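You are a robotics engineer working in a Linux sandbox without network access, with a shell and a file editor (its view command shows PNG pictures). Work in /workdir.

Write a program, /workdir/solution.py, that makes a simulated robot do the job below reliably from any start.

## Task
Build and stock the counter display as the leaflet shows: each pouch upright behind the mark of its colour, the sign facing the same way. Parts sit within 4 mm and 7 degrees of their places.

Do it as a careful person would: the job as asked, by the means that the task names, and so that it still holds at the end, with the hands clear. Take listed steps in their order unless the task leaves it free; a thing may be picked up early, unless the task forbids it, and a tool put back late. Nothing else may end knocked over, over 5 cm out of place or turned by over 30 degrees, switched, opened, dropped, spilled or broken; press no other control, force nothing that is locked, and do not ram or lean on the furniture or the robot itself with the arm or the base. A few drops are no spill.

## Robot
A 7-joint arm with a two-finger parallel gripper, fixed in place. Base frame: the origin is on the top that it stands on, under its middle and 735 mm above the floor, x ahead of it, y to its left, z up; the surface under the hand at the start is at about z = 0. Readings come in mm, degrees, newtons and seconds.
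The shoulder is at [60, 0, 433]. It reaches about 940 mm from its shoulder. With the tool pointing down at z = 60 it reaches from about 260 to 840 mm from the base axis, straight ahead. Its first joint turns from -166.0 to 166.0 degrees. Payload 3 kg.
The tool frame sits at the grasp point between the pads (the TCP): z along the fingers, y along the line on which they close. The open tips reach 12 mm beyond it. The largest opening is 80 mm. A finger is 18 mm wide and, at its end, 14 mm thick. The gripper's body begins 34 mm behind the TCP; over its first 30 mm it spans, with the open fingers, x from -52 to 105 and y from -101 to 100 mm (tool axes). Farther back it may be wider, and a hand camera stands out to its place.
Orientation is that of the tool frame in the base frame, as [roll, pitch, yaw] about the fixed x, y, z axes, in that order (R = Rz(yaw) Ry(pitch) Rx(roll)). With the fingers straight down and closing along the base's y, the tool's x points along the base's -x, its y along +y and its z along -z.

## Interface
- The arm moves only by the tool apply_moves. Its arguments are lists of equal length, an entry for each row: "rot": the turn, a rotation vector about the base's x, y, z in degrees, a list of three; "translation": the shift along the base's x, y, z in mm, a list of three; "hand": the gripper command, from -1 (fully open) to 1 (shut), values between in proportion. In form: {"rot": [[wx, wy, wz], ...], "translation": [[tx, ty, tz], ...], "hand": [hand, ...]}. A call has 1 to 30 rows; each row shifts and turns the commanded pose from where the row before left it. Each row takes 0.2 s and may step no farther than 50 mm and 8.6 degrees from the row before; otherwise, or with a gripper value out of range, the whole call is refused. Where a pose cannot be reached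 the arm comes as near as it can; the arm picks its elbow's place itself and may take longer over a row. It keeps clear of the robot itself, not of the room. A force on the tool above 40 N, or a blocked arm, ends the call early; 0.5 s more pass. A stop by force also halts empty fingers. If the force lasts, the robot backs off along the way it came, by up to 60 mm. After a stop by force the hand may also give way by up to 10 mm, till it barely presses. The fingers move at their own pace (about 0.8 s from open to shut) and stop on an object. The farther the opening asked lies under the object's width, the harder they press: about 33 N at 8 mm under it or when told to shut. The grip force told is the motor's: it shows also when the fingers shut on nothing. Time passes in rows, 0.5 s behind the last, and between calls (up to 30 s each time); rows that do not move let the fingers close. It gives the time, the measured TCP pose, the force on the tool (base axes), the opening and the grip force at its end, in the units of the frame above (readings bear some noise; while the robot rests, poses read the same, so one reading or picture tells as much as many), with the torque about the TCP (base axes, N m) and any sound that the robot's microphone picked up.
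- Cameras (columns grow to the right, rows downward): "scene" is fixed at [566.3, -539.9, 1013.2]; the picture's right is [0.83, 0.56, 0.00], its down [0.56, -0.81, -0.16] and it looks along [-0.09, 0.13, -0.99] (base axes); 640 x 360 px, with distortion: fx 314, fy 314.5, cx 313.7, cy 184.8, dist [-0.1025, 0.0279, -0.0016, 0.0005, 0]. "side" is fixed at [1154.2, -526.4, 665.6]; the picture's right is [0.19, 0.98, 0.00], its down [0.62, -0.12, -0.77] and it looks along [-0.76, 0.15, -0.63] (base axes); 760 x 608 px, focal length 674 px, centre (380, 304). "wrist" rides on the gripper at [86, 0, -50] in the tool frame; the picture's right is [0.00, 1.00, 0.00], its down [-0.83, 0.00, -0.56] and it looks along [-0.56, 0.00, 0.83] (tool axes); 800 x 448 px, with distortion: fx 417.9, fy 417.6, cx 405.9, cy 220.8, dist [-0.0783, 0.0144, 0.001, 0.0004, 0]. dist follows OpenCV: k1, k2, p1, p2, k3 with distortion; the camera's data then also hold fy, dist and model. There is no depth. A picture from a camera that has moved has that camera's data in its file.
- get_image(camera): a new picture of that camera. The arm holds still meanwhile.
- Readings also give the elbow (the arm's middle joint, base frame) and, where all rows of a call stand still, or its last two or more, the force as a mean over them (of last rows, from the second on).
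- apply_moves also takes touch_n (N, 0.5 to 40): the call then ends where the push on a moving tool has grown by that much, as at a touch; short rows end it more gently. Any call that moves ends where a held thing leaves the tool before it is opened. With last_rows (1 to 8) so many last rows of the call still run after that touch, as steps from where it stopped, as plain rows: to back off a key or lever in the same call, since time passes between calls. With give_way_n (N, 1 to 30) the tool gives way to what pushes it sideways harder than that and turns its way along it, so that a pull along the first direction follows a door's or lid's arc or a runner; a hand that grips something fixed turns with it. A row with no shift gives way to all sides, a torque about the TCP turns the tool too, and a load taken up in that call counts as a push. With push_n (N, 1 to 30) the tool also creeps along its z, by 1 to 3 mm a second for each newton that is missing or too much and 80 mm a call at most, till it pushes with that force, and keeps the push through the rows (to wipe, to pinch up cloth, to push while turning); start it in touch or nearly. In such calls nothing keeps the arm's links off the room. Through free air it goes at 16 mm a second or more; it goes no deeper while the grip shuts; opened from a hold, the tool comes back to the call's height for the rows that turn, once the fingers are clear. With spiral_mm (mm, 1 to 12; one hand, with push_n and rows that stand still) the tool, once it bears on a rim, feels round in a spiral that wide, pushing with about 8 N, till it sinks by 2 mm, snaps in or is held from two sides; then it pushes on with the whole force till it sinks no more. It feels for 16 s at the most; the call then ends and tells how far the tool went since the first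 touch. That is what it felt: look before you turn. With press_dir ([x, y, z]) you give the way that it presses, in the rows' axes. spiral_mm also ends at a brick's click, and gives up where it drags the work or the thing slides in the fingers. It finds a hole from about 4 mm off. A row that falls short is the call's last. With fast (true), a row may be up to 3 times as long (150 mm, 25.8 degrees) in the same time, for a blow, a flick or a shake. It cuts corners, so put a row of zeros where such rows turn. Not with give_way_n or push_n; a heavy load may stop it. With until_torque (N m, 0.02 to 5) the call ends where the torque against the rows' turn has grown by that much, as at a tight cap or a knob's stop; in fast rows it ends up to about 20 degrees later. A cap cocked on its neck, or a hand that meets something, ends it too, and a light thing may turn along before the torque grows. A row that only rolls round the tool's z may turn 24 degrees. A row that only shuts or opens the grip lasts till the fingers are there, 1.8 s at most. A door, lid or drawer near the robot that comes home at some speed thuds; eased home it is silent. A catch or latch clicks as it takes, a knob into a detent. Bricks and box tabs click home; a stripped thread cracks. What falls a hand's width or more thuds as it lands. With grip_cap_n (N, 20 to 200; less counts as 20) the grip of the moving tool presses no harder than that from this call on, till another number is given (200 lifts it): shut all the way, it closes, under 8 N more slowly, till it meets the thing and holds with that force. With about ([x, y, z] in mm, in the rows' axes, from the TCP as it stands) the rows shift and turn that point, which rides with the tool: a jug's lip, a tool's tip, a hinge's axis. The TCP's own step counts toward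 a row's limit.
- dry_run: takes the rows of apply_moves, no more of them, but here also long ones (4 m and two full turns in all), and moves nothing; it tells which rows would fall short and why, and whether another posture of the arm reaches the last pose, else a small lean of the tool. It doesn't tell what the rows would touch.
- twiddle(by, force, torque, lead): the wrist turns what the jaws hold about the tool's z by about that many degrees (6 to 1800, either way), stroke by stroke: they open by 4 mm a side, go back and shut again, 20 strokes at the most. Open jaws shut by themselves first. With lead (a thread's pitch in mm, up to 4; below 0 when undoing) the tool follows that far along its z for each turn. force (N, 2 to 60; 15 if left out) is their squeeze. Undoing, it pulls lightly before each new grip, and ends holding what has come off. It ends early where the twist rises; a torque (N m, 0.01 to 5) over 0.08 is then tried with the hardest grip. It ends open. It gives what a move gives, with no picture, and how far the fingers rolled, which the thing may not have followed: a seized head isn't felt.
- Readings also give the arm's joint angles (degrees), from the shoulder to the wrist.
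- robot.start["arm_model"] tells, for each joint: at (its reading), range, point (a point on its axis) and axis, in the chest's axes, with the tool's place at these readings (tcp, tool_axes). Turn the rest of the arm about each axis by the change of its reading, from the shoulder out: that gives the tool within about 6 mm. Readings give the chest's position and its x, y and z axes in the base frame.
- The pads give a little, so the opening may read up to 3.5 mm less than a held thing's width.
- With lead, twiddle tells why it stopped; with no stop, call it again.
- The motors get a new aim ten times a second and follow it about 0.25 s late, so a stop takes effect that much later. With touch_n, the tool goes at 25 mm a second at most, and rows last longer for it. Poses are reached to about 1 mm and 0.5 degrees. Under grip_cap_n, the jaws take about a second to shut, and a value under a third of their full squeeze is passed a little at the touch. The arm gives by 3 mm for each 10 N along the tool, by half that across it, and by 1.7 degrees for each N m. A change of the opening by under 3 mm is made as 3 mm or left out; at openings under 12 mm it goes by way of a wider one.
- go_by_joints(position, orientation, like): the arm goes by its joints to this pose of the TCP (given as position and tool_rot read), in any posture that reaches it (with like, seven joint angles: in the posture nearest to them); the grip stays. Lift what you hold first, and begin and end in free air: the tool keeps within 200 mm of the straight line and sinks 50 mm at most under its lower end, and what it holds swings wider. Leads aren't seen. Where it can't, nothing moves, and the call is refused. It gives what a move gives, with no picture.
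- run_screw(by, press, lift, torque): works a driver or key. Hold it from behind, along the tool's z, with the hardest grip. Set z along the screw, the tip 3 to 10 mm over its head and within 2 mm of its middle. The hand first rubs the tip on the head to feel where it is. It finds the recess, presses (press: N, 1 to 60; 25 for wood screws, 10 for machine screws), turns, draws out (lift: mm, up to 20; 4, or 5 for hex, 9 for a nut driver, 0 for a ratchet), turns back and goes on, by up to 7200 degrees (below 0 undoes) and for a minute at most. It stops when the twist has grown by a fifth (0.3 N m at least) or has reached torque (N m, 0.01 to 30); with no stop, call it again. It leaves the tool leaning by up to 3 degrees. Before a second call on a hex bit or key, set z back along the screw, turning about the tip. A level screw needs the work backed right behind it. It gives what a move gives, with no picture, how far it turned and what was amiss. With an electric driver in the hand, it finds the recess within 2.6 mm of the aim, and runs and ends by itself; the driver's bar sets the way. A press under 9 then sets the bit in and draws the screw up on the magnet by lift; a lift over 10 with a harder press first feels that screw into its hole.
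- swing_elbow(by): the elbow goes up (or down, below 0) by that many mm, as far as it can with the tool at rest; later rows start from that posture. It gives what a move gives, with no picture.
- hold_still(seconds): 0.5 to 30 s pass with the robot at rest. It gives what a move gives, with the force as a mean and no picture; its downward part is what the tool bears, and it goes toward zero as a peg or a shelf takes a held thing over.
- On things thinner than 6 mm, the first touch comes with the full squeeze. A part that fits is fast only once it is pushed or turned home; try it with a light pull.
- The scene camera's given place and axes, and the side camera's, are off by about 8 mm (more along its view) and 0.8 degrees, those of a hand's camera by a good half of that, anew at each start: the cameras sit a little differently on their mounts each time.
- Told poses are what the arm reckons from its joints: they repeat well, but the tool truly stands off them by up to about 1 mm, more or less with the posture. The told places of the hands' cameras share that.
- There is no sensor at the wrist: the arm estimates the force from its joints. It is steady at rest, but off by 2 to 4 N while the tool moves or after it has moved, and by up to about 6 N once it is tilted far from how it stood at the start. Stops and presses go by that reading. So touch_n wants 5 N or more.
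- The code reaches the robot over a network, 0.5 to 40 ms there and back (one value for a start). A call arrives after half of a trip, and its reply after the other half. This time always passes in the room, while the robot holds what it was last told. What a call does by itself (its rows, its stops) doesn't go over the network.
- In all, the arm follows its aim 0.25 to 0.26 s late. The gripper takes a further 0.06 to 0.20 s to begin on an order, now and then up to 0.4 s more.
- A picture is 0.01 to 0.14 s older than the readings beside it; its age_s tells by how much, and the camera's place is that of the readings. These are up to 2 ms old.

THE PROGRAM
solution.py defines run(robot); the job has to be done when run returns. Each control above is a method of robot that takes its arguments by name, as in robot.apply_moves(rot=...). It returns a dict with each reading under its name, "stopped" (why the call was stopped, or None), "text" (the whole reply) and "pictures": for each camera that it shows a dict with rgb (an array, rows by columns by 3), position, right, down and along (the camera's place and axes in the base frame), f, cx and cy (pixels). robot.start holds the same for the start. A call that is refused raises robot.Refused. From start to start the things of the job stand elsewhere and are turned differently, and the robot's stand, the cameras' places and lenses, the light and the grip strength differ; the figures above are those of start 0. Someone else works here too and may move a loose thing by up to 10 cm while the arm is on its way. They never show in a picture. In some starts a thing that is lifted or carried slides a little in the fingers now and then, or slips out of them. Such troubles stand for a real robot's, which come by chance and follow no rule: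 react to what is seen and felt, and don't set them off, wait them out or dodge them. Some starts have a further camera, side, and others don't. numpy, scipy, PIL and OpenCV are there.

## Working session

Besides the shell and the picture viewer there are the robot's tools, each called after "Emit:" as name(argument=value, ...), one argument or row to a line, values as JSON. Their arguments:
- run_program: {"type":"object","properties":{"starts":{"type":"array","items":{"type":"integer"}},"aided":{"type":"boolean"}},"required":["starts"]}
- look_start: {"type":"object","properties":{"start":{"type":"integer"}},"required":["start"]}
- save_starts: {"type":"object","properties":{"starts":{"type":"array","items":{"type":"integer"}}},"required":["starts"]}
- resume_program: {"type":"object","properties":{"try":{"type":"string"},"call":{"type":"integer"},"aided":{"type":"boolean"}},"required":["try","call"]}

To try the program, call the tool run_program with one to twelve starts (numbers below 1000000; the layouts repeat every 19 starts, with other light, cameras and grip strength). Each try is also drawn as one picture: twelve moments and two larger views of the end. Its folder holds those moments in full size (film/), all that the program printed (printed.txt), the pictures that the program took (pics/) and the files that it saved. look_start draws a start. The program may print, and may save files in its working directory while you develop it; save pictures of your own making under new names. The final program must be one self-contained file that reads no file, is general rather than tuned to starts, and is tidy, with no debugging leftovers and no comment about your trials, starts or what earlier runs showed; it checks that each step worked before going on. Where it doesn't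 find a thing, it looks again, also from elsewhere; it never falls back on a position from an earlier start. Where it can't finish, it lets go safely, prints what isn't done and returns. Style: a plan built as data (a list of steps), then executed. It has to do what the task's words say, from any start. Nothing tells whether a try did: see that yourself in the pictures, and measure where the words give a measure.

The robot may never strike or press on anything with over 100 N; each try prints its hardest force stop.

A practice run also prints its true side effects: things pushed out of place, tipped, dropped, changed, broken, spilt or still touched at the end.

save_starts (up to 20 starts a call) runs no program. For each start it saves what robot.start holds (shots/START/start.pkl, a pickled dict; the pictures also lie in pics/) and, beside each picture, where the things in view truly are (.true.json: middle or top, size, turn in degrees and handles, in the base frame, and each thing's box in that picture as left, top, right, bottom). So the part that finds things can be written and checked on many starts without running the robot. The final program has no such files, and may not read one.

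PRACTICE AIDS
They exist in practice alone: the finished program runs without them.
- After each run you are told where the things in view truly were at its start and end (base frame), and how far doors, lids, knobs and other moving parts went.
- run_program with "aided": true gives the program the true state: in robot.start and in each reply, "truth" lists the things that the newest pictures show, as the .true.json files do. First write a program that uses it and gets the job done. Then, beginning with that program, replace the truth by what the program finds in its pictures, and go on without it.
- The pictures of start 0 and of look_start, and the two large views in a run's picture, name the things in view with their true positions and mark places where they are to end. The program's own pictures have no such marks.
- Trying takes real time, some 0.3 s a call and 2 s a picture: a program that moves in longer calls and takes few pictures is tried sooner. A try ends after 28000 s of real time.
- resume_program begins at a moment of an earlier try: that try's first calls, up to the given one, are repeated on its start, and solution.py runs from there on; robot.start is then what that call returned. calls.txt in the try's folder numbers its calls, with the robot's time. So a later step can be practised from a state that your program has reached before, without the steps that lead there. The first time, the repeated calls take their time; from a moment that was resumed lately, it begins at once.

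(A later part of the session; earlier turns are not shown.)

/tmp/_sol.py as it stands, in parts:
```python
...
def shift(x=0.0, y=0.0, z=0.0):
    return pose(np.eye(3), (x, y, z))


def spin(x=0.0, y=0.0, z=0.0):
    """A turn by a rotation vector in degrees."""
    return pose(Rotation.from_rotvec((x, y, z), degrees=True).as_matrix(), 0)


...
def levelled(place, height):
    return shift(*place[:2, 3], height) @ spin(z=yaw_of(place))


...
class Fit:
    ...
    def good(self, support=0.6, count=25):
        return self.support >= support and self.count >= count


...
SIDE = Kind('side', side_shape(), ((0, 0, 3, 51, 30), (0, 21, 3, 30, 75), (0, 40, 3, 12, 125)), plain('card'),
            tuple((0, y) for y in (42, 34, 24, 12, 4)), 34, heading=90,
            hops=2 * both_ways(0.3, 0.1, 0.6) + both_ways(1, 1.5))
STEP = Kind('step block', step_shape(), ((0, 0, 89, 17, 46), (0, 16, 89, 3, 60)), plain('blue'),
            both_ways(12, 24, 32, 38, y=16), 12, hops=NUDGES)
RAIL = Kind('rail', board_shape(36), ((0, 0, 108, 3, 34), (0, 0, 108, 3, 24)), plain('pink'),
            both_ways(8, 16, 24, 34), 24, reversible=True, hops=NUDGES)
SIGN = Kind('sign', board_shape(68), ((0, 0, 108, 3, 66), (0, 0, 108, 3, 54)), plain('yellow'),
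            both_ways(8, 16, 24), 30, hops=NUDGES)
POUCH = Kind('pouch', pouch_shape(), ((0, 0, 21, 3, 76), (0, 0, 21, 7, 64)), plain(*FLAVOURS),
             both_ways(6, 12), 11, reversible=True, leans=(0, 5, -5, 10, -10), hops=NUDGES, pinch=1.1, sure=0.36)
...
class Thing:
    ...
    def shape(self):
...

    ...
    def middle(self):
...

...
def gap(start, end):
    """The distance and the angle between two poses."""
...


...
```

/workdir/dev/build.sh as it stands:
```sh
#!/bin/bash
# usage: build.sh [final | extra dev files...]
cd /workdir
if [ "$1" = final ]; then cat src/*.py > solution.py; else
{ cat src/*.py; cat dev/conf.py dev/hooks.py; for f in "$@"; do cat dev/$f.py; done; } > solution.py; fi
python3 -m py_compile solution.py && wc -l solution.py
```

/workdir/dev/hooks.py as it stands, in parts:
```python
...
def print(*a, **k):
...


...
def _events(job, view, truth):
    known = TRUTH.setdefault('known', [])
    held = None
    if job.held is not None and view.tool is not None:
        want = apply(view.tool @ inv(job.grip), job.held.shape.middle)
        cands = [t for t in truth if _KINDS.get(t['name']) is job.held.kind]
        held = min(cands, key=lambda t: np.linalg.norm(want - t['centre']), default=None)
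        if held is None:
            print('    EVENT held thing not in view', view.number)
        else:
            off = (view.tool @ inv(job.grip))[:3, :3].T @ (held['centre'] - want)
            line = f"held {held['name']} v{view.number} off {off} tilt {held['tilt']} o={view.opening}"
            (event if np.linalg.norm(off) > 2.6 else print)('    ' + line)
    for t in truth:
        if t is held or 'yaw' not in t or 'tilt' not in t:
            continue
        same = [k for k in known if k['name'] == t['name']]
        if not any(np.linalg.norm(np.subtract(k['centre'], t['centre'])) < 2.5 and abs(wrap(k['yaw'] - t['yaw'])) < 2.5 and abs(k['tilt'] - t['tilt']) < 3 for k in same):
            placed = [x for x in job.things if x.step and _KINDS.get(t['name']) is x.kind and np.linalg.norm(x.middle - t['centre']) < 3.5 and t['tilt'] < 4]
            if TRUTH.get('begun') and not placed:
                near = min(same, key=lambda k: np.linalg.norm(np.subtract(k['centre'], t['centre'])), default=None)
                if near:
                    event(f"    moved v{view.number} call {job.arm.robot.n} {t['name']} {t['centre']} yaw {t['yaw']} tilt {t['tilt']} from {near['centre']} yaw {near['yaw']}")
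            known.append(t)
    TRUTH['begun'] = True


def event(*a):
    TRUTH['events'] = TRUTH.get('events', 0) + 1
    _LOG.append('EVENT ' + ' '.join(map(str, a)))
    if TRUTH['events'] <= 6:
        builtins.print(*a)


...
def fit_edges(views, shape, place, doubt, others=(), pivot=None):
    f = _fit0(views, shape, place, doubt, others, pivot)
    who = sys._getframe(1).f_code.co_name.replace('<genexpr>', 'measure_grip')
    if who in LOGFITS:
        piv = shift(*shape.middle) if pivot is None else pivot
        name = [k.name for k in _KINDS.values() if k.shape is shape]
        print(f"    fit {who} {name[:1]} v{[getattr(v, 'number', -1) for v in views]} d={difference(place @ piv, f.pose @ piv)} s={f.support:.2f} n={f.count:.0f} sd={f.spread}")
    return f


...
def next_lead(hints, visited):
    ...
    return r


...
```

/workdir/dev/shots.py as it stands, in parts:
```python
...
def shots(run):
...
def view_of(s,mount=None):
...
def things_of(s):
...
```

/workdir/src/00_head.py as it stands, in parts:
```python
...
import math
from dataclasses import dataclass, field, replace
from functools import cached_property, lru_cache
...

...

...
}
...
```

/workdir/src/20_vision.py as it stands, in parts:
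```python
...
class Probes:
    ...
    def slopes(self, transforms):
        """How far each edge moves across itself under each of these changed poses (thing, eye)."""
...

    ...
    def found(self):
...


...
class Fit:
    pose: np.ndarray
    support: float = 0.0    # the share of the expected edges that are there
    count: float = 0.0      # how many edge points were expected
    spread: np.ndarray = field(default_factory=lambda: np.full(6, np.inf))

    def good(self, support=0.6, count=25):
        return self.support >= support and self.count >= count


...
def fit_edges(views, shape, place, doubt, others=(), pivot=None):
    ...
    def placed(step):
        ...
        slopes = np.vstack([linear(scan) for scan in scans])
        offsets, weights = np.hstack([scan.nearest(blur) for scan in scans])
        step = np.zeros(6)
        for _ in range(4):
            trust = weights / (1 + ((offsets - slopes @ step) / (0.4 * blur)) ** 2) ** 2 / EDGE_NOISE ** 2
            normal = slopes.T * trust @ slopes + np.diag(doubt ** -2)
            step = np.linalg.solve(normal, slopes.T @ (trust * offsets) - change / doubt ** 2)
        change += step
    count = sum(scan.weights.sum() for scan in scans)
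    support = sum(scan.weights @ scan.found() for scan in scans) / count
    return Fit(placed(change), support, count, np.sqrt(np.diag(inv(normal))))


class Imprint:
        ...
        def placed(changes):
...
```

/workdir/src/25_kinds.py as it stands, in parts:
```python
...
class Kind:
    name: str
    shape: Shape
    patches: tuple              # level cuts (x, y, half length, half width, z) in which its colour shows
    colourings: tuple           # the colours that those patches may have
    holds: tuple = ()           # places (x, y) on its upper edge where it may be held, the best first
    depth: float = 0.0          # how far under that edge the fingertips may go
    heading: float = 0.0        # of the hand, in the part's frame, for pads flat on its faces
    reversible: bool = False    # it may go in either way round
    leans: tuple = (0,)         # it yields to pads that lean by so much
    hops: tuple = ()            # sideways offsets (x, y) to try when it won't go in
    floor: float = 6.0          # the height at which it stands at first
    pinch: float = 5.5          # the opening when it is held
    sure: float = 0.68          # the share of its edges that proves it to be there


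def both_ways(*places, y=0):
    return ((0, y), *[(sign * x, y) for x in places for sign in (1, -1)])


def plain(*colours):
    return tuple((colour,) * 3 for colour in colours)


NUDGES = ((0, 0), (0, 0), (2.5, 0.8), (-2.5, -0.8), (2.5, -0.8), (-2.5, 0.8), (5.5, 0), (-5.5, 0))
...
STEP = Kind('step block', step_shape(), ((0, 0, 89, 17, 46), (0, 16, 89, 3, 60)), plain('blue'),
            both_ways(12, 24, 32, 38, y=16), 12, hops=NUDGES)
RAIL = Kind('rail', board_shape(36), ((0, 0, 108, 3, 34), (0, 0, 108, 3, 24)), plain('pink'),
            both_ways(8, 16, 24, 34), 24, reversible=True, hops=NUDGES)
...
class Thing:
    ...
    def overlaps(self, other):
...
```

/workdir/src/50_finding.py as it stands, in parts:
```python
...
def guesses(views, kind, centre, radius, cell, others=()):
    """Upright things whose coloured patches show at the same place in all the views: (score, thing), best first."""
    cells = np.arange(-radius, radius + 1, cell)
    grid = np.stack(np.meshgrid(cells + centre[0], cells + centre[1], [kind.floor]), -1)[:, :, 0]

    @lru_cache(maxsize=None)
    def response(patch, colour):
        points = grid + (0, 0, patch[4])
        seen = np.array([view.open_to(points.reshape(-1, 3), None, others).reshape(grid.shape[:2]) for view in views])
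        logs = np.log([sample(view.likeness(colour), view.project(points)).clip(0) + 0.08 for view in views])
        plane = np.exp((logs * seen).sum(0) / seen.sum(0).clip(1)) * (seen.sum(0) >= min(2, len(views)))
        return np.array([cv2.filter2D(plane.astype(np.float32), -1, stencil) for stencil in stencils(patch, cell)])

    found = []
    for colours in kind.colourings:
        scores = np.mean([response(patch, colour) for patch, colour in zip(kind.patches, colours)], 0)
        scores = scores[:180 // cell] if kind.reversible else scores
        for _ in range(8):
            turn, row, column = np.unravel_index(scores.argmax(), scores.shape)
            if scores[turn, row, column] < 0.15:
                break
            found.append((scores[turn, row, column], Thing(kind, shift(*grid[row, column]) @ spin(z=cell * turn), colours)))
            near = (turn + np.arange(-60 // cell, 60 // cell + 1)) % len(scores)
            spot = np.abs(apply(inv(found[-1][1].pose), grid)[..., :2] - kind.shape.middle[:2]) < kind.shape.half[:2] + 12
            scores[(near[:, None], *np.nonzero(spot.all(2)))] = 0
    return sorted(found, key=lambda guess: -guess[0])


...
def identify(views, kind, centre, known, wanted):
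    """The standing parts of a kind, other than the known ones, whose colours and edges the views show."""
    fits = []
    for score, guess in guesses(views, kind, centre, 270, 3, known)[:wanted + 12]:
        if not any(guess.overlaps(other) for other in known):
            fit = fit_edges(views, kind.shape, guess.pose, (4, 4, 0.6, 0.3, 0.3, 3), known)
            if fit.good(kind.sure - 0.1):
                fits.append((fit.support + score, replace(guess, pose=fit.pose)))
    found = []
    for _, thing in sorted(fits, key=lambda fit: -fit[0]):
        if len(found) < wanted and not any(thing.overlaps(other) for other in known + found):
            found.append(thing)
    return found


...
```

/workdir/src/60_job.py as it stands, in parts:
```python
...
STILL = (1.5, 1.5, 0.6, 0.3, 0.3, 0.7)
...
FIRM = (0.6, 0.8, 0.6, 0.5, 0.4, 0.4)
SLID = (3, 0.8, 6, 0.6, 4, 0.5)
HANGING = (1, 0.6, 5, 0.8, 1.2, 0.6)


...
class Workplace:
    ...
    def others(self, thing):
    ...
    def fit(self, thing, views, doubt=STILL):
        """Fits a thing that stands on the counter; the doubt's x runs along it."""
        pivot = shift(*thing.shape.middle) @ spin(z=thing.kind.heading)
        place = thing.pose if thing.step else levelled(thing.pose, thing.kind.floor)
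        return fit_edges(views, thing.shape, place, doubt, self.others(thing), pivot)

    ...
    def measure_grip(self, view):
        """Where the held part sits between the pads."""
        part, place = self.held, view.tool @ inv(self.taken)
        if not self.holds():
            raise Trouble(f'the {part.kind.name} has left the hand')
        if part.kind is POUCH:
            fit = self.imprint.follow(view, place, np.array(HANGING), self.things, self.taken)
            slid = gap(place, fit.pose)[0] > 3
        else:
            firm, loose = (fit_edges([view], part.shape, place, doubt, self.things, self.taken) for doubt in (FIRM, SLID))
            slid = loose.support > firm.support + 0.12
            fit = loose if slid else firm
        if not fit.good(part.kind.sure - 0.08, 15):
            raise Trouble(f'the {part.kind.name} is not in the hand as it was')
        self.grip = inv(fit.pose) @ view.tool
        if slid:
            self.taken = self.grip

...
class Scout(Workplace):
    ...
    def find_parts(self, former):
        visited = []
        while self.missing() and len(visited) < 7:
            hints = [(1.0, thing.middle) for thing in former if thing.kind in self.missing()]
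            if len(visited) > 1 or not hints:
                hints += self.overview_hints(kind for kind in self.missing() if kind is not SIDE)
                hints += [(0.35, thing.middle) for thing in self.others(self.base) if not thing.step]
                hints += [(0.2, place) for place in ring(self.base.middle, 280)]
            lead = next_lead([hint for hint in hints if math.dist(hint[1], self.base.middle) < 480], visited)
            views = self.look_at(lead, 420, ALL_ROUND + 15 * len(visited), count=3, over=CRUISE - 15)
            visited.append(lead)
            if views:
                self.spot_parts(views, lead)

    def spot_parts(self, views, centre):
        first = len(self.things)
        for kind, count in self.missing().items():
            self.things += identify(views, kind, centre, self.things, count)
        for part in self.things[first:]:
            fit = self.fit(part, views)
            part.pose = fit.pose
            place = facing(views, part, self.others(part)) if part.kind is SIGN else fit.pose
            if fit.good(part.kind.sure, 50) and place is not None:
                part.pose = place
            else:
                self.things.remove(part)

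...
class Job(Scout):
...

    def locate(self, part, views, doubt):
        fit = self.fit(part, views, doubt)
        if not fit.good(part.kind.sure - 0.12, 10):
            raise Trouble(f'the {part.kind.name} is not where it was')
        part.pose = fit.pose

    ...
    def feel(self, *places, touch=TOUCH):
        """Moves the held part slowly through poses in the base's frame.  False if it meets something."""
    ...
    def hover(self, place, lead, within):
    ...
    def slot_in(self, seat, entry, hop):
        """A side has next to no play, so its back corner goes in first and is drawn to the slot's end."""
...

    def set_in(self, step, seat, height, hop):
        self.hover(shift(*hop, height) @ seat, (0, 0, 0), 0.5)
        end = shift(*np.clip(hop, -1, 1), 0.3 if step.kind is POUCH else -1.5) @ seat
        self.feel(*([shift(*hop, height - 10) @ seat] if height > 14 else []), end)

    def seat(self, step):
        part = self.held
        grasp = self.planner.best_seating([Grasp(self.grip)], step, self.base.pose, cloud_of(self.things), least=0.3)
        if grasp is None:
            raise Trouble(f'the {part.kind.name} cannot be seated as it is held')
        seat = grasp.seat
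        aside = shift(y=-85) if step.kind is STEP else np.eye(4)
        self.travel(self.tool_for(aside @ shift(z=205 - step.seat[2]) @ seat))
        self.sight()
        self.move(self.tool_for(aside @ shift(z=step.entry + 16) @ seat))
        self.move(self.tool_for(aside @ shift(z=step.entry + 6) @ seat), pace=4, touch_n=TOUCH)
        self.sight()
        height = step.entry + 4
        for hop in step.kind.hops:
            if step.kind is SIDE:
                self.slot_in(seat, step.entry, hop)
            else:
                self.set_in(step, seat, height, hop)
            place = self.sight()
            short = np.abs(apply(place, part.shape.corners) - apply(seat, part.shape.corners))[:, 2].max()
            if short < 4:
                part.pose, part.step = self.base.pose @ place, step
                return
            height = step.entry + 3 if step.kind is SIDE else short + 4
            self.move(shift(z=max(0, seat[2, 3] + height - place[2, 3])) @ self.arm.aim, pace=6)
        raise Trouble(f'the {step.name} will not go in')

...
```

```bash
cd /workdir; python3 - <<'E'
def sub(path, old, new, count=1):
    s=open(path).read(); assert old in s, (path, old); open(path,'w').write(s.replace(old,new,count))
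p='src/20_vision.py'
sub(p,"""    spread: np.ndarray = field(default_factory=lambda: np.full(6, np.inf))
""","""    ends: float = 0.0       # the same share for the edges that fix the place along the pivot's x
""")
sub(p,"""    count = sum(scan.weights.sum() for scan in scans)
    support = sum(scan.weights @ scan.found() for scan in scans) / count
    return Fit(placed(change), support, count, np.sqrt(np.diag(inv(normal))))
""","""    weights, found = np.hstack([(scan.weights, scan.found()) for scan in scans])
    across = weights * (np.abs(slopes[:, 0]) > 0.3 * np.linalg.norm(slopes[:, :3], axis=1))
    return Fit(placed(change), weights @ found / weights.sum(), weights.sum(), across @ found / (across.sum() + 1))
""")
sub('src/00_head.py',"dataclass, field, replace","dataclass, replace")
sub('dev/hooks.py',"sd={f.spread}","ends={f.ends:.2f}")
E
cat > /tmp/tx.py <<'E'
import sys; sys.path.insert(0,'/workdir/dev')
from shots import *
import collections
R=collections.defaultdict(list)
for run in ['8/0','11/1','11/2','11/3','12/4','12/5','12/6','12/7','12/8','12/9']:
  S=shots(run); T=things_of(S[16])
  def ev(V,t,T,tag):
    piv=shift(*t.shape.middle)@spin(z=t.kind.heading); o=[k for k in T if k is not t]
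    for dx in (0,12,-30):
        f=fit_edges(V,t.shape,levelled(t.pose,6)@spin(z=t.kind.heading)@shift(x=dx)@spin(z=-t.kind.heading),(1.5,1.5,.6,.3,.3,.7),o,piv)
        R[t.kind.name,tag,dx!=0].append((f.support,f.ends))
  for ids,kinds in (((10,11,12),(SIGN,RAIL,SIDE)),((13,14,15),(POUCH,STEP))):
    V=[view_of(S[i]) for i in ids]
    for t in T:
        if t.kind in kinds: ev(V,t,T,'survey')
  for i,s in enumerate(S[:-3]):
    if 'take' in s['stack'] and 'look_at' in s['stack']:
        T1=things_of(S[i+1]); t=min(T1,key=lambda t:np.linalg.norm(t.middle[:2]-S[i+1]['tool'][:2,3]))
        ev([view_of(s)],t,T1,'take')
for k in sorted(R):
    v=np.array(R[k]); q=(100,90) if k[2] else (0,10)
    print(k,len(v),'support',np.percentile(v[:,0],q),'ends',np.percentile(v[:,1],q))
E
python3 /tmp/tx.py
```

```text
('pouch', 'survey', False) 60 support [0.41 0.53] ends [0.39 0.5 ]
('pouch', 'survey', True) 120 support [0.69 0.53] ends [0.44 0.17]
('pouch', 'take', False) 26 support [0.53 0.64] ends [0.45 0.49]
('pouch', 'take', True) 52 support [0.59 0.55] ends [0.52 0.22]
('rail', 'survey', False) 30 support [0.83 0.9 ] ends [0.59 0.64]
('rail', 'survey', True) 60 support [0.87 0.84] ends [0.42 0.34]
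('rail', 'take', False) 21 support [0.92 0.93] ends [0.79 0.83]
('rail', 'take', True) 42 support [0.81 0.77] ends [0.43 0.33]
('side', 'survey', False) 20 support [0.79 0.81] ends [0.77 0.8 ]
('side', 'survey', True) 40 support [0.51 0.47] ends [0.61 0.5 ]
('side', 'take', False) 18 support [0.8  0.84] ends [0.69 0.72]
('side', 'take', True) 36 support [0.63 0.55] ends [0.62 0.46]
('sign', 'survey', False) 10 support [0.92 0.94] ends [0.73 0.81]
('sign', 'survey', True) 20 support [0.85 0.82] ends [0.33 0.3 ]
('sign', 'take', False) 3 support [0.95 0.95] ends [0.89 0.91]
('sign', 'take', True) 6 support [0.76 0.74] ends [0.33 0.3 ]
('step block', 'survey', False) 10 support [0.85 0.86] ends [0.7  0.79]
('step block', 'survey', True) 20 support [0.8  0.77] ends [0.21 0.19]
('step block', 'take', False) 7 support [0.9  0.91] ends [0.8  0.89]
('step block', 'take', True) 14 support [0.82 0.81] ends [0.24 0.16]
```

```bash
cd /workdir; python3 - <<'E'
def sub(path, old, new, count=1):
    s=open(path).read(); assert old in s, (path, old); open(path,'w').write(s.replace(old,new,count))
p='src/50_finding.py'
sub(p,"""    for score, guess in guesses(views, kind, centre, 270, 3, known)[:wanted + 12]:
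        if not any(guess.overlaps(other) for other in known):
            fit = fit_edges(views, kind.shape, guess.pose, (4, 4, 0.6, 0.3, 0.3, 3), known)
            if fit.good(kind.sure - 0.1):
                fits.append((fit.support + score, replace(guess, pose=fit.pose)))
""","""    inside = [guess for guess in guesses(views, kind, centre, 300, 3, known) if math.dist(guess[1].middle, centre) < 250]
    for score, guess in inside[:wanted + 12]:
        if not any(guess.overlaps(other) for other in known):
            fit = fit_edges(views, kind.shape, guess.pose, (4, 4, 0.6, 0.3, 0.3, 3), known, kind.axes)
            if fit.good(kind.sure - 0.1):
                fits.append((fit.support + fit.ends + score, replace(guess, pose=fit.pose)))
""")
sub(p,"        for _ in range(8):\n            turn, row","        for _ in range(10):\n            turn, row")
p='src/25_kinds.py'
sub(p,"""the share of its edges that proves it to be there
""","""the share of its edges that proves it to be there

    @property
    def axes(self):
        \"\"\"A pose in its middle, with x along it.\"\"\"
        return shift(*self.shape.middle) @ spin(z=self.heading)

    def proved(self, fit, allowance=0.0):
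        return fit.support > self.sure - allowance and fit.ends > 0.75 * self.sure - allowance / 2
""")
sub(p,"both_ways(12, 24, 32, 38, y=16), 12, hops=NUDGES)","both_ways(12, 24, 32, 38, y=16), 12,\n            hops=((0, 0), (0, 0), (-0.1, 0), (0, 0.8), (-0.1, -0.8), (0, 1.5), (0, -1.5)))")
p='src/60_job.py'
sub(p,"""        pivot = shift(*thing.shape.middle) @ spin(z=thing.kind.heading)
""","")
sub(p,"self.others(thing), pivot)","self.others(thing), thing.kind.axes)")
sub(p,"SLID = (3, 0.8, 6, 0.6, 4, 0.5)\n","SLID = (3, 0.8, 6, 0.6, 4, 0.5)\nSWUNG = (3, 0.8, 6, 0.6, 14, 0.5)\n")
sub(p,"""            firm, loose = (fit_edges([view], part.shape, place, doubt, self.things, self.taken) for doubt in (FIRM, SLID))
            slid = loose.support > firm.support + 0.12
            fit = loose if slid else firm
""","""            fit = firm = fit_edges([view], part.shape, place, FIRM, self.things, self.taken)
            for doubt in (SLID, SWUNG):
                loose = fit_edges([view], part.shape, place, doubt, self.things, self.taken)
                if loose.support > fit.support + 0.12 and loose.count > 0.6 * firm.count:
                    fit = loose
            slid = fit is not firm
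""")
sub(p,"""            lead = next_lead([hint for hint in hints if math.dist(hint[1], self.base.middle) < 480], visited)
""","""            lead = next_lead([hint for hint in hints if 140 < math.dist(hint[1], self.base.middle) < 480], visited)
""")
sub(p,"if fit.good(part.kind.sure, 50) and place is not None:","if part.kind.proved(fit) and fit.count > 50 and place is not None:")
sub(p,"""    def locate(self, part, views, doubt):
        fit = self.fit(part, views, doubt)
        if not fit.good(part.kind.sure - 0.12, 10):
""","""    def locate(self, part, views, doubt):
        fit = self.fit(part, views, doubt)
        if not (part.kind.proved(fit, 0.08) if doubt is STILL else fit.good(part.kind.sure - 0.12, 10)):
""")
sub(p,"""    def set_in(self, step, seat, height, hop):""",'''    def tip_in(self, seat, entry, hop):
        """The step block's ends don't show while it is held, so one goes in well short and makes room for the other."""
        end = math.copysign(1, hop[0])
        corner = (90.3 * end, 0, 0)

        def tilted(x, z, tilt):
            return shift(x * end, 0, entry + z) @ seat @ shift(*corner) @ spin(y=tilt * end) @ inv(shift(*corner))

        self.hover(tilted(-6, 3, 4), corner, 0.5)
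        self.feel(tilted(-6, -7, 4), tilted(2.5, -7, 4), tilted(2.5, -7, 0), tilted(0, -10, 0))

    def set_in(self, step, seat, height, hop):''')
sub(p,"""                self.slot_in(seat, step.entry, hop)
            else:""","""                self.slot_in(seat, step.entry, hop)
            elif step.kind is STEP and height > step.entry:
                self.tip_in(seat, step.entry, hop)
            else:""")
sub(p,"""                return
            height = step.entry + 3 if step.kind is SIDE else short + 4
""","""                return
            if gap(self.grip, grasp.grip)[1] > 9:
                break
            height = step.entry + 3 if step.kind is SIDE else short + 3
""")
h='dev/hooks.py'
sub(h,"np.linalg.norm(off) > 2.6","np.linalg.norm(off) > 4")
sub(h,"TRUTH['events'] <= 6","TRUTH['events'] <= 2")
E
dev/build.sh; python3 /tmp/d3.py 12/6 2>&1 | tail -3
```

```text
1667 solution.py
    line+=' '+str(sh); g=facing(V,g,o) or g
                         ^^^^^^^^^^^^^^^^^^
ValueError: The truth value of an array with more than one element is ambiguous. Use a.any() or a.all()
```

Emit:
run_program(
  starts=[7,8,9,10,11,12,13,14],
  aided=true,
)

```text
start 7: the program ran to its end; ended at 1909 s after 1012 calls; force stops 0; side effects: none; picture: runs/015_start7/film.png
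truly, at the start (base frame, mm): display base middle [432.0, -337.0, 12.0], turned -110.0 degrees; display side middle [69.0, -267.0, 90.0], turned 7.0 degrees; display side middle [158.0, -255.0, 90.0], turned 7.0 degrees; blue step block middle [716.0, -491.0, 37.0], turned 1.0 degrees; pink rail middle [146.0, -472.0, 24.0], turned 7.0 degrees; pink rail middle [141.0, -432.0, 24.0], turned 7.0 degrees; pink rail middle [136.0, -393.0, 24.0], turned 7.0 degrees; yellow sign board middle [131.0, -353.0, 40.0], turned 7.0 degrees; chilli pouch middle [635.0, -430.0, 52.0], turned 1.0 degrees; lime pouch middle [715.0, -428.0, 52.0], turned 1.0 degrees; cheese pouch middle [795.0, -427.0, 52.0], turned 1.0 degrees; cheese pouch middle [633.0, -350.0, 52.0], turned 1.0 degrees; chilli pouch middle [713.0, -348.0, 52.0], turned 1.0 degrees; lime pouch middle [793.0, -347.0, 52.0], turned 1.0 degrees; counter display leaflet middle [444.0, -53.0, 133.0], turned 2.0 degrees; pouch tray middle [714.0, -383.0, 13.0], turned 1.0 degrees
truly, at the end (base frame, mm): display base middle [433.0, -337.0, 12.0], turned -110.0 degrees; display side middle [401.0, -427.0, 94.0], turned -110.0 degrees; display side middle [466.0, -248.0, 94.0], turned -110.0 degrees; blue step block middle [440.0, -341.0, 47.0], turned -110.0 degrees; pink rail middle [395.0, -324.0, 48.0], turned -110.0 degrees; pink rail middle [456.0, -347.0, 123.0], turned 70.0 degrees; pink rail middle [426.0, -334.0, 88.0], turned 70.0 degrees; yellow sign board middle [131.0, -353.0, 40.0], turned 7.0 degrees; chilli pouch middle [634.0, -433.0, 52.0], turned 0.0 degrees; lime pouch middle [429.0, -277.0, 70.0], turned -111.0 degrees; cheese pouch middle [795.0, -471.0, 27.0], turned 0.0 degrees; cheese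 pouch middle [440.0, -342.0, 110.0], turned -110.0 degrees; chilli pouch middle [421.0, -395.0, 110.0], turned 70.0 degrees; lime pouch middle [462.0, -284.0, 110.0], turned 69.0 degrees; display parts tray middle [130.0, -348.0, 13.0], turned 7.0 degrees
    moved v43 call 215 display side [466.0, -245.0, 94.0] yaw -110.0 tilt 2 from [464.0, -247.0, 94.0] yaw -110.0
    held pink rail v59 off [ 2.43 -1.4  -3.32] tilt 1 o=5.0
Setback: the pouch is not in the hand as it was
Setback: the pouch is not in the hand as it was
Setback: no pouch is to be found
Setback: no pouch is to be found
Setback: no pouch is to be found
Setback: no pouch is to be found
Setback: no pouch is to be found
Setback: no pouch is to be found
Not done: front middle pouch, front right pouch, sign
   base [ 430.9 -338.8] -110.5 marks ('green', 'yellow', 'red')
END calls 1012 pics 279 time 1908.6 cpu 474

start 8: the program ran to its end; ended at 1283 s after 609 calls; force stops 0; side effects: none; picture: runs/015_start8/film.png
truly, at the start (base frame, mm): display base middle [435.0, -295.0, 12.0], turned 0.0 degrees; display side middle [111.0, -221.0, 90.0], turned -1.0 degrees; display side middle [201.0, -222.0, 90.0], turned -1.0 degrees; blue step block middle [703.0, -400.0, 37.0], turned -2.0 degrees; pink rail middle [158.0, -434.0, 24.0], turned -1.0 degrees; pink rail middle [158.0, -394.0, 24.0], turned -1.0 degrees; pink rail middle [159.0, -354.0, 24.0], turned -1.0 degrees; yellow sign board middle [159.0, -314.0, 40.0], turned -1.0 degrees; chilli pouch middle [625.0, -334.0, 52.0], turned -2.0 degrees; lime pouch middle [705.0, -337.0, 52.0], turned -2.0 degrees; cheese pouch middle [785.0, -339.0, 52.0], turned -2.0 degrees; cheese pouch middle [628.0, -254.0,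 52.0], turned -2.0 degrees; chilli pouch middle [708.0, -257.0, 52.0], turned -2.0 degrees; lime pouch middle [800.0, -259.0, 52.0], turned -1.0 degrees; counter display leaflet middle [454.0, 12.0, 133.0], turned 13.0 degrees; pouch tray middle [706.0, -292.0, 13.0], turned -2.0 degrees
truly, at the end (base frame, mm): display base middle [435.0, -295.0, 12.0], turned 0.0 degrees; display side middle [340.0, -295.0, 94.0], turned 0.0 degrees; display side middle [307.0, -241.0, 25.0], turned -2.0 degrees; blue step block middle [703.0, -400.0, 37.0], turned -2.0 degrees; pink rail middle [158.0, -434.0, 24.0], turned -1.0 degrees; pink rail middle [158.0, -394.0, 24.0], turned -1.0 degrees; pink rail middle [159.0, -354.0, 24.0], turned -1.0 degrees; yellow sign board middle [159.0, -314.0, 40.0], turned -1.0 degrees; chilli pouch middle [625.0, -334.0, 52.0], turned -2.0 degrees; lime pouch middle [705.0, -337.0, 52.0], turned -2.0 degrees; cheese pouch middle [785.0, -339.0, 52.0], turned -2.0 degrees; cheese pouch middle [628.0, -254.0, 52.0], turned -2.0 degrees; chilli pouch middle [708.0, -257.0, 52.0], turned -2.0 degrees; lime pouch middle [800.0, -259.0, 52.0], turned -1.0 degrees; pouch tray middle [706.0, -292.0, 13.0], turned -2.0 degrees; counter display leaflet middle [454.0, 12.0, 133.0], turned 13.0 degrees
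Setback: a move was stopped: stopped in row 4: the held thing left the tool; the commanded pose is now the measured one
    moved v19 call 77 display side [307.0, -242.0, 25.0] yaw -2.0 tilt 79 from [201.0, -222.0, 90.0] yaw -1.0
Setback: no side is to be found
Setback: no side is to be found
Setback: no side is to be found
Setback: no side is to be found
Setback: no side is to be found
Setback: no side is to be found
Not done: right side, step block, front rail, middle rail, back rail, back left pouch, back middle pouch, back right pouch, front left pouch, front middle pouch, front right pouch, sign
   base [ 435.9 -296.2] -0.1 marks ('green', 'yellow', 'red')
END calls 609 pics 200 time 1282.9 cpu 382

start 9: the program ran to its end; ended at 909 s after 601 calls; force stops 0; side effects: none; picture: runs/015_start9/film.png
truly, at the start (base frame, mm): display base middle [444.0, -316.0, 12.0], turned 19.0 degrees; display side middle [108.0, -255.0, 90.0], turned 1.0 degrees; display side middle [198.0, -254.0, 90.0], turned 1.0 degrees; blue step block middle [733.0, -431.0, 37.0], turned -1.0 degrees; pink rail middle [160.0, -468.0, 24.0], turned 1.0 degrees; pink rail middle [159.0, -428.0, 24.0], turned 1.0 degrees; pink rail middle [159.0, -388.0, 24.0], turned 1.0 degrees; yellow sign board middle [159.0, -348.0, 40.0], turned 1.0 degrees; chilli pouch middle [654.0, -367.0, 52.0], turned -1.0 degrees; lime pouch middle [734.0, -368.0, 52.0], turned -1.0 degrees; cheese pouch middle [814.0, -369.0, 52.0], turned -1.0 degrees; cheese pouch middle [655.0, -287.0, 52.0], turned -1.0 degrees; chilli pouch middle [735.0, -288.0, 52.0], turned -1.0 degrees; lime pouch middle [815.0, -289.0, 52.0], turned -1.0 degrees; counter display leaflet middle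 [473.0, -36.0, 133.0], turned -8.0 degrees
truly, at the end (base frame, mm): display base middle [444.0, -316.0, 12.0], turned 20.0 degrees; display side middle [534.0, -284.0, 94.0], turned 20.0 degrees; display side middle [355.0, -348.0, 94.0], turned 20.0 degrees; blue step block middle [443.0, -308.0, 47.0], turned 20.0 degrees; pink rail middle [458.0, -354.0, 48.0], turned 20.0 degrees; pink rail middle [447.0, -324.0, 88.0], turned 20.0 degrees; pink rail middle [437.0, -293.0, 123.0], turned 19.0 degrees; yellow sign board middle [432.0, -278.0, 176.0], turned 19.0 degrees; chilli pouch middle [498.0, -288.0, 110.0], turned 19.0 degrees; lime pouch middle [397.0, -360.0, 70.0], turned 20.0 degrees; cheese pouch middle [444.0, -308.0, 110.0], turned 18.0 degrees; cheese pouch middle [454.0, -339.0, 70.0], turned 20.0 degrees; chilli pouch middle [509.0, -319.0, 70.0], turned 19.0 degrees; lime pouch middle [386.0, -327.0, 110.0], turned 19.0 degrees; counter display leaflet middle [473.0, -36.0, 133.0], turned -8.0 degrees; pouch tray middle [734.0, -326.0, 13.0], turned -2.0 degrees
    moved v50 call 243 pink rail [458.0, -353.0, 48.0] yaw 20.0 tilt 0 from [159.0, -388.0, 24.0] yaw 1.0
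    moved v77 call 375 lime pouch [733.0, -371.0, 52.0] yaw -2.0 tilt 0 from [734.0, -368.0, 52.0] yaw -1.0
The display is done.
   base [ 445.5 -316.3] 19.3 marks ('green', 'yellow', 'red')
END calls 601 pics 124 time 909.1 cpu 151

start 10: the program ran to its end; ended at 935 s after 623 calls; force stops 0; side effects: none; picture: runs/015_start10/film.png
truly, at the start (base frame, mm): display base middle [411.0, -418.0, 12.0], turned 76.0 degrees; display side middle [110.0, -260.0, 90.0], turned -4.0 degrees; display side middle [200.0, -265.0, 90.0], turned -4.0 degrees; blue step block middle [696.0, -484.0, 37.0], turned -3.0 degrees; pink rail middle [147.0, -475.0, 24.0], turned -4.0 degrees; pink rail middle [149.0, -435.0, 24.0], turned -4.0 degrees; pink rail middle [152.0, -396.0, 24.0], turned -4.0 degrees; yellow sign board middle [154.0, -356.0, 40.0], turned -4.0 degrees; chilli pouch middle [620.0, -417.0, 52.0], turned -3.0 degrees; lime pouch middle [700.0, -422.0, 52.0], turned -3.0 degrees; cheese pouch middle [780.0, -426.0, 52.0], turned -3.0 degrees; cheese pouch middle [624.0, -337.0, 52.0], turned -3.0 degrees; chilli pouch middle [704.0, -342.0, 52.0], turned -3.0 degrees; lime pouch middle [784.0, -346.0, 52.0], turned -3.0 degrees; counter display leaflet middle [491.0, -44.0, 133.0], turned 9.0 degrees
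truly, at the end (base frame, mm): display base middle [411.0, -418.0, 12.0], turned 76.0 degrees; display side middle [433.0, -326.0, 94.0], turned 76.0 degrees; display side middle [388.0, -510.0, 94.0], turned 76.0 degrees; blue step block middle [403.0, -415.0, 47.0], turned 76.0 degrees; pink rail middle [449.0, -428.0, 48.0], turned 76.0 degrees; pink rail middle [418.0, -420.0, 88.0], turned 76.0 degrees; pink rail middle [387.0, -412.0, 123.0], turned 76.0 degrees; yellow sign board middle [371.0, -408.0, 176.0], turned 76.0 degrees; chilli pouch middle [449.0, -365.0, 70.0], turned 75.0 degrees; lime pouch middle [421.0, -483.0, 70.0], turned 76.0 degrees; cheese pouch middle [403.0, -415.0, 110.0], turned -105.0 degrees; cheese pouch middle [435.0, -425.0, 70.0], turned 76.0 degrees; chilli pouch middle [416.0, -359.0, 110.0], turned -105.0 degrees; lime pouch middle [390.0, -471.0, 110.0], turned -103.0 degrees; counter display leaflet middle [491.0, -44.0, 133.0], turned 9.0 degrees; pouch tray middle [702.0, -376.0, 13.0], turned -3.0 degrees
    moved v47 call 239 display parts tray [155.0, -348.0, 13.0] yaw -4.0 tilt 0 from [155.0, -351.0, 13.0] yaw -4.0
    moved v54 call 279 yellow sign board [154.0, -353.0, 40.0] yaw -4.0 tilt 0 from [154.0, -356.0, 40.0] yaw -4.0
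The display is done.
   base [ 410.8 -416.7] 75.6 marks ('green', 'yellow', 'red')
END calls 623 pics 123 time 934.8 cpu 144

start 11: the program ran to its end; ended at 1498 s after 879 calls; force stops 0; side effects: none; picture: runs/015_start11/film.png
truly, at the start (base frame, mm): display base middle [325.0, -247.0, 12.0], turned -168.0 degrees; display side middle [205.0, -642.0, 90.0], turned 87.0 degrees; display side middle [209.0, -552.0, 90.0], turned 87.0 degrees; blue step block middle [400.0, 9.0, 37.0], turned 91.0 degrees; pink rail middle [420.0, -602.0, 24.0], turned 87.0 degrees; pink rail middle [380.0, -600.0, 24.0], turned 87.0 degrees; pink rail middle [340.0, -598.0, 24.0], turned 87.0 degrees; yellow sign board middle [300.0, -596.0, 40.0], turned 87.0 degrees; chilli pouch middle [339.0, -72.0, 52.0], turned 91.0 degrees; lime pouch middle [337.0, 8.0, 52.0], turned 91.0 degrees; cheese pouch middle [336.0, 88.0, 52.0], turned 91.0 degrees; cheese pouch middle [259.0, -73.0, 52.0], turned 91.0 degrees; chilli pouch middle [257.0, 7.0, 52.0], turned 91.0 degrees; lime pouch middle [256.0, 87.0, 52.0], turned 91.0 degrees; pouch tray middle [292.0, 8.0, 13.0], turned 91.0 degrees
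truly, at the end (base frame, mm): display base middle [325.0, -247.0, 12.0], turned -168.0 degrees; display side middle [418.0, -227.0, 94.0], turned -169.0 degrees; display side middle [202.0, -557.0, 90.0], turned 87.0 degrees; blue step block middle [400.0, 9.0, 37.0], turned 91.0 degrees; pink rail middle [420.0, -602.0, 24.0], turned 87.0 degrees; pink rail middle [380.0, -600.0, 24.0], turned 87.0 degrees; pink rail middle [340.0, -598.0, 24.0], turned 87.0 degrees; yellow sign board middle [300.0, -596.0, 40.0], turned 87.0 degrees; chilli pouch middle [339.0, -72.0, 52.0], turned 91.0 degrees; lime pouch middle [337.0, 8.0, 52.0], turned 91.0 degrees; cheese pouch middle [336.0, 88.0, 52.0], turned 91.0 degrees; cheese pouch middle [259.0, -73.0, 52.0], turned 91.0 degrees; chilli pouch middle [257.0, 7.0, 52.0], turned 91.0 degrees; lime pouch middle [256.0, 87.0, 52.0], turned 91.0 degrees; display parts tray middle [295.0, -596.0, 13.0], turned 87.0 degrees
    held display side v29 off [ 0.3   2.71 -5.28] tilt 0 o=5.9
    held display side v30 off [ 1.13  2.54 -5.  ] tilt 0 o=5.9
Setback: the left side will not go in
Setback: the base is not to be found
Setback: no side is to be found
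Setback: no side is to be found
Setback: no side is to be found
Setback: no side is to be found
Setback: no side is to be found
Setback: no side is to be found
Not done: right side, step block, front rail, middle rail, back rail, back left pouch, back middle pouch, back right pouch, front left pouch, front middle pouch, front right pouch, sign
   base [ 325.5 -246.4] -168.4 marks ('green', 'yellow', 'red')
END calls 879 pics 233 time 1498.3 cpu 408

start 12: the program ran to its end; ended at 1041 s after 680 calls; force stops 0; side effects: none; picture: runs/015_start12/film.png
truly, at the start (base frame, mm): display base middle [454.0, -369.0, 12.0], turned 78.0 degrees; display side middle [70.0, -253.0, 90.0], turned -1.0 degrees; display side middle [160.0, -254.0, 90.0], turned -1.0 degrees; blue step block middle [709.0, -436.0, 37.0], turned 6.0 degrees; pink rail middle [118.0, -467.0, 24.0], turned -1.0 degrees; pink rail middle [119.0, -427.0, 24.0], turned -1.0 degrees; pink rail middle [119.0, -387.0, 24.0], turned -1.0 degrees; yellow sign board middle [119.0, -347.0, 40.0], turned -1.0 degrees; chilli pouch middle [623.0, -381.0, 52.0], turned 6.0 degrees; lime pouch middle [702.0, -373.0, 52.0], turned 6.0 degrees; cheese pouch middle [782.0, -366.0, 52.0], turned 6.0 degrees; cheese pouch middle [615.0, -302.0, 52.0], turned 6.0 degrees; chilli pouch middle [694.0, -294.0, 52.0], turned 6.0 degrees; lime pouch middle [774.0, -286.0, 52.0], turned 6.0 degrees; display parts tray middle [119.0, -342.0, 13.0], turned -1.0 degrees
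truly, at the end (base frame, mm): display base middle [453.0, -369.0, 12.0], turned 78.0 degrees; display side middle [472.0, -276.0, 94.0], turned 78.0 degrees; display side middle [434.0, -462.0, 94.0], turned 78.0 degrees; blue step block middle [446.0, -367.0, 47.0], turned 78.0 degrees; pink rail middle [492.0, -376.0, 48.0], turned -102.0 degrees; pink rail middle [461.0, -371.0, 88.0], turned 78.0 degrees; pink rail middle [430.0, -364.0, 123.0], turned 78.0 degrees; yellow sign board middle [414.0, -361.0, 176.0], turned 78.0 degrees; chilli pouch middle [456.0, -310.0, 110.0], turned -102.0 degrees; lime pouch middle [431.0, -428.0, 110.0], turned -101.0 degrees; cheese pouch middle [445.0, -368.0, 110.0], turned -102.0 degrees; cheese pouch middle [477.0, -374.0, 70.0], turned 78.0 degrees; chilli pouch middle [489.0, -316.0, 70.0], turned 78.0 degrees; lime pouch middle [466.0, -430.0, 70.0], turned 78.0 degrees; counter display leaflet middle [447.0, -59.0, 133.0], turned -1.0 degrees; pouch tray middle [698.0, -329.0, 13.0], turned 6.0 degrees
    moved v66 call 331 lime pouch [431.0, -428.0, 110.0] yaw -101.0 tilt 0 from [702.0, -373.0, 52.0] yaw 6.0
    moved v77 call 383 cheese pouch [445.0, -368.0, 110.0] yaw -102.0 tilt 0 from [615.0, -302.0, 52.0] yaw 6.0
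Setback: the step block does not sit as it should
Setback: no step block can be taken
Setback: no step block can be taken
Setback: no step block can be taken
Setback: no step block can be taken
Setback: no step block can be taken
Not done: step block
   base [ 454.2 -368.5] 78.0 marks ('green', 'yellow', 'red')
END calls 680 pics 139 time 1040.9 cpu 167

start 13: the program ran to its end; ended at 1151 s after 725 calls; force stops 0; side effects: none; picture: runs/015_start13/film.png
truly, at the start (base frame, mm): display base middle [440.0, -364.0, 12.0], turned -28.0 degrees; display side middle [90.0, -272.0, 90.0], turned 2.0 degrees; display side middle [180.0, -269.0, 90.0], turned 2.0 degrees; blue step block middle [744.0, -456.0, 37.0], turned -2.0 degrees; pink rail middle [146.0, -483.0, 24.0], turned 2.0 degrees; pink rail middle [145.0, -443.0, 24.0], turned 2.0 degrees; pink rail middle [144.0, -403.0, 24.0], turned 2.0 degrees; yellow sign board middle [143.0, -363.0, 40.0], turned 2.0 degrees; chilli pouch middle [666.0, -390.0, 52.0], turned -2.0 degrees; lime pouch middle [746.0, -393.0, 52.0], turned -2.0 degrees; cheese pouch middle [826.0, -395.0, 52.0], turned -2.0 degrees; cheese pouch middle [669.0, -310.0, 52.0], turned -2.0 degrees; chilli pouch middle [749.0, -313.0, 52.0], turned -2.0 degrees; lime pouch middle [829.0, -315.0, 52.0], turned -2.0 degrees; counter display leaflet middle [540.0, -34.0, 133.0], turned -10.0 degrees
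truly, at the end (base frame, mm): display base middle [440.0, -362.0, 12.0], turned -29.0 degrees; display side middle [523.0, -408.0, 94.0], turned -29.0 degrees; display side middle [357.0, -316.0, 94.0], turned -29.0 degrees; blue step block middle [444.0, -355.0, 47.0], turned -29.0 degrees; pink rail middle [421.0, -398.0, 48.0], turned -29.0 degrees; pink rail middle [436.0, -369.0, 88.0], turned -29.0 degrees; pink rail middle [452.0, -342.0, 123.0], turned -29.0 degrees; yellow sign board middle [459.0, -327.0, 176.0], turned -29.0 degrees; chilli pouch middle [496.0, -383.0, 110.0], turned -29.0 degrees; lime pouch middle [393.0, -327.0, 110.0], turned -28.0 degrees; cheese pouch middle [442.0, -355.0, 110.0], turned -30.0 degrees; cheese pouch middle [428.0, -384.0, 70.0], turned -28.0 degrees; chilli pouch middle [480.0, -413.0, 70.0], turned -29.0 degrees; lime pouch middle [374.0, -354.0, 70.0], turned 151.0 degrees; counter display leaflet middle [540.0, -34.0, 133.0], turned -10.0 degrees; pouch tray middle [748.0, -349.0, 13.0], turned -2.0 degrees
Setback: the pouch is not in the hand as it was
    moved v76 call 375 lime pouch [-38.0, -302.0, 380.0] yaw -105.0 tilt 35 from [746.0, -393.0, 52.0] yaw -2.0
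Setback: the pouch is not in the hand as it was
    moved v99 call 478 lime pouch [393.0, -327.0, 110.0] yaw -29.0 tilt 0 from [746.0, -393.0, 52.0] yaw -2.0
The display is done.
   base [ 441.3 -360. ] -28.5 marks ('green', 'yellow', 'red')
END calls 725 pics 150 time 1151.3 cpu 196

start 14: the program ran to its end; ended at 968 s after 633 calls; force stops 0; side effects: none; picture: runs/015_start14/film.png
truly, at the start (base frame, mm): display base middle [494.0, -321.0, 12.0], turned 98.0 degrees; display side middle [146.0, -253.0, 90.0], turned 0.0 degrees; display side middle [236.0, -252.0, 90.0], turned 0.0 degrees; blue step block middle [734.0, -444.0, 37.0], turned 2.0 degrees; pink rail middle [197.0, -466.0, 24.0], turned 0.0 degrees; pink rail middle [197.0, -426.0, 24.0], turned 0.0 degrees; pink rail middle [197.0, -386.0, 24.0], turned 0.0 degrees; yellow sign board middle [197.0, -346.0, 40.0], turned 0.0 degrees; chilli pouch middle [652.0, -384.0, 52.0], turned 2.0 degrees; lime pouch middle [732.0, -381.0, 52.0], turned 2.0 degrees; cheese pouch middle [812.0, -379.0, 52.0], turned 2.0 degrees; cheese pouch middle [649.0, -304.0, 52.0], turned 2.0 degrees; chilli pouch middle [729.0, -301.0, 52.0], turned 2.0 degrees; lime pouch middle [809.0, -299.0, 52.0], turned 2.0 degrees; display parts tray middle [197.0, -341.0, 13.0], turned 0.0 degrees
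truly, at the end (base frame, mm): display base middle [494.0, -321.0, 12.0], turned 98.0 degrees; display side middle [480.0, -227.0, 94.0], turned 98.0 degrees; display side middle [507.0, -415.0, 94.0], turned 98.0 degrees; blue step block middle [486.0, -320.0, 47.0], turned 98.0 degrees; pink rail middle [533.0, -316.0, 48.0], turned 98.0 degrees; pink rail middle [501.0, -319.0, 88.0], turned -82.0 degrees; pink rail middle [469.0, -323.0, 123.0], turned 98.0 degrees; yellow sign board middle [453.0, -325.0, 176.0], turned 98.0 degrees; chilli pouch middle [510.0, -257.0, 70.0], turned 98.0 degrees; lime pouch middle [526.0, -374.0, 70.0], turned 97.0 degrees; cheese pouch middle [484.0, -321.0, 110.0], turned 97.0 degrees; cheese pouch middle [518.0, -317.0, 70.0], turned 98.0 degrees; chilli pouch middle [476.0, -264.0, 110.0], turned -82.0 degrees; lime pouch middle [493.0, -379.0, 110.0], turned 97.0 degrees; counter display leaflet middle [449.0, -31.0, 133.0], turned -8.0 degrees; pouch tray middle [730.0, -336.0, 13.0], turned 2.0 degrees
    held display side v28 off [-1.94  1.76  8.67] tilt 0 o=5.6
    held display side v29 off [-0.89  0.94  8.85] tilt 0 o=5.6
The display is done.
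   base [ 493.3 -318.8] 97.8 marks ('green', 'yellow', 'red')
END calls 633 pics 125 time 967.6 cpu 144
```

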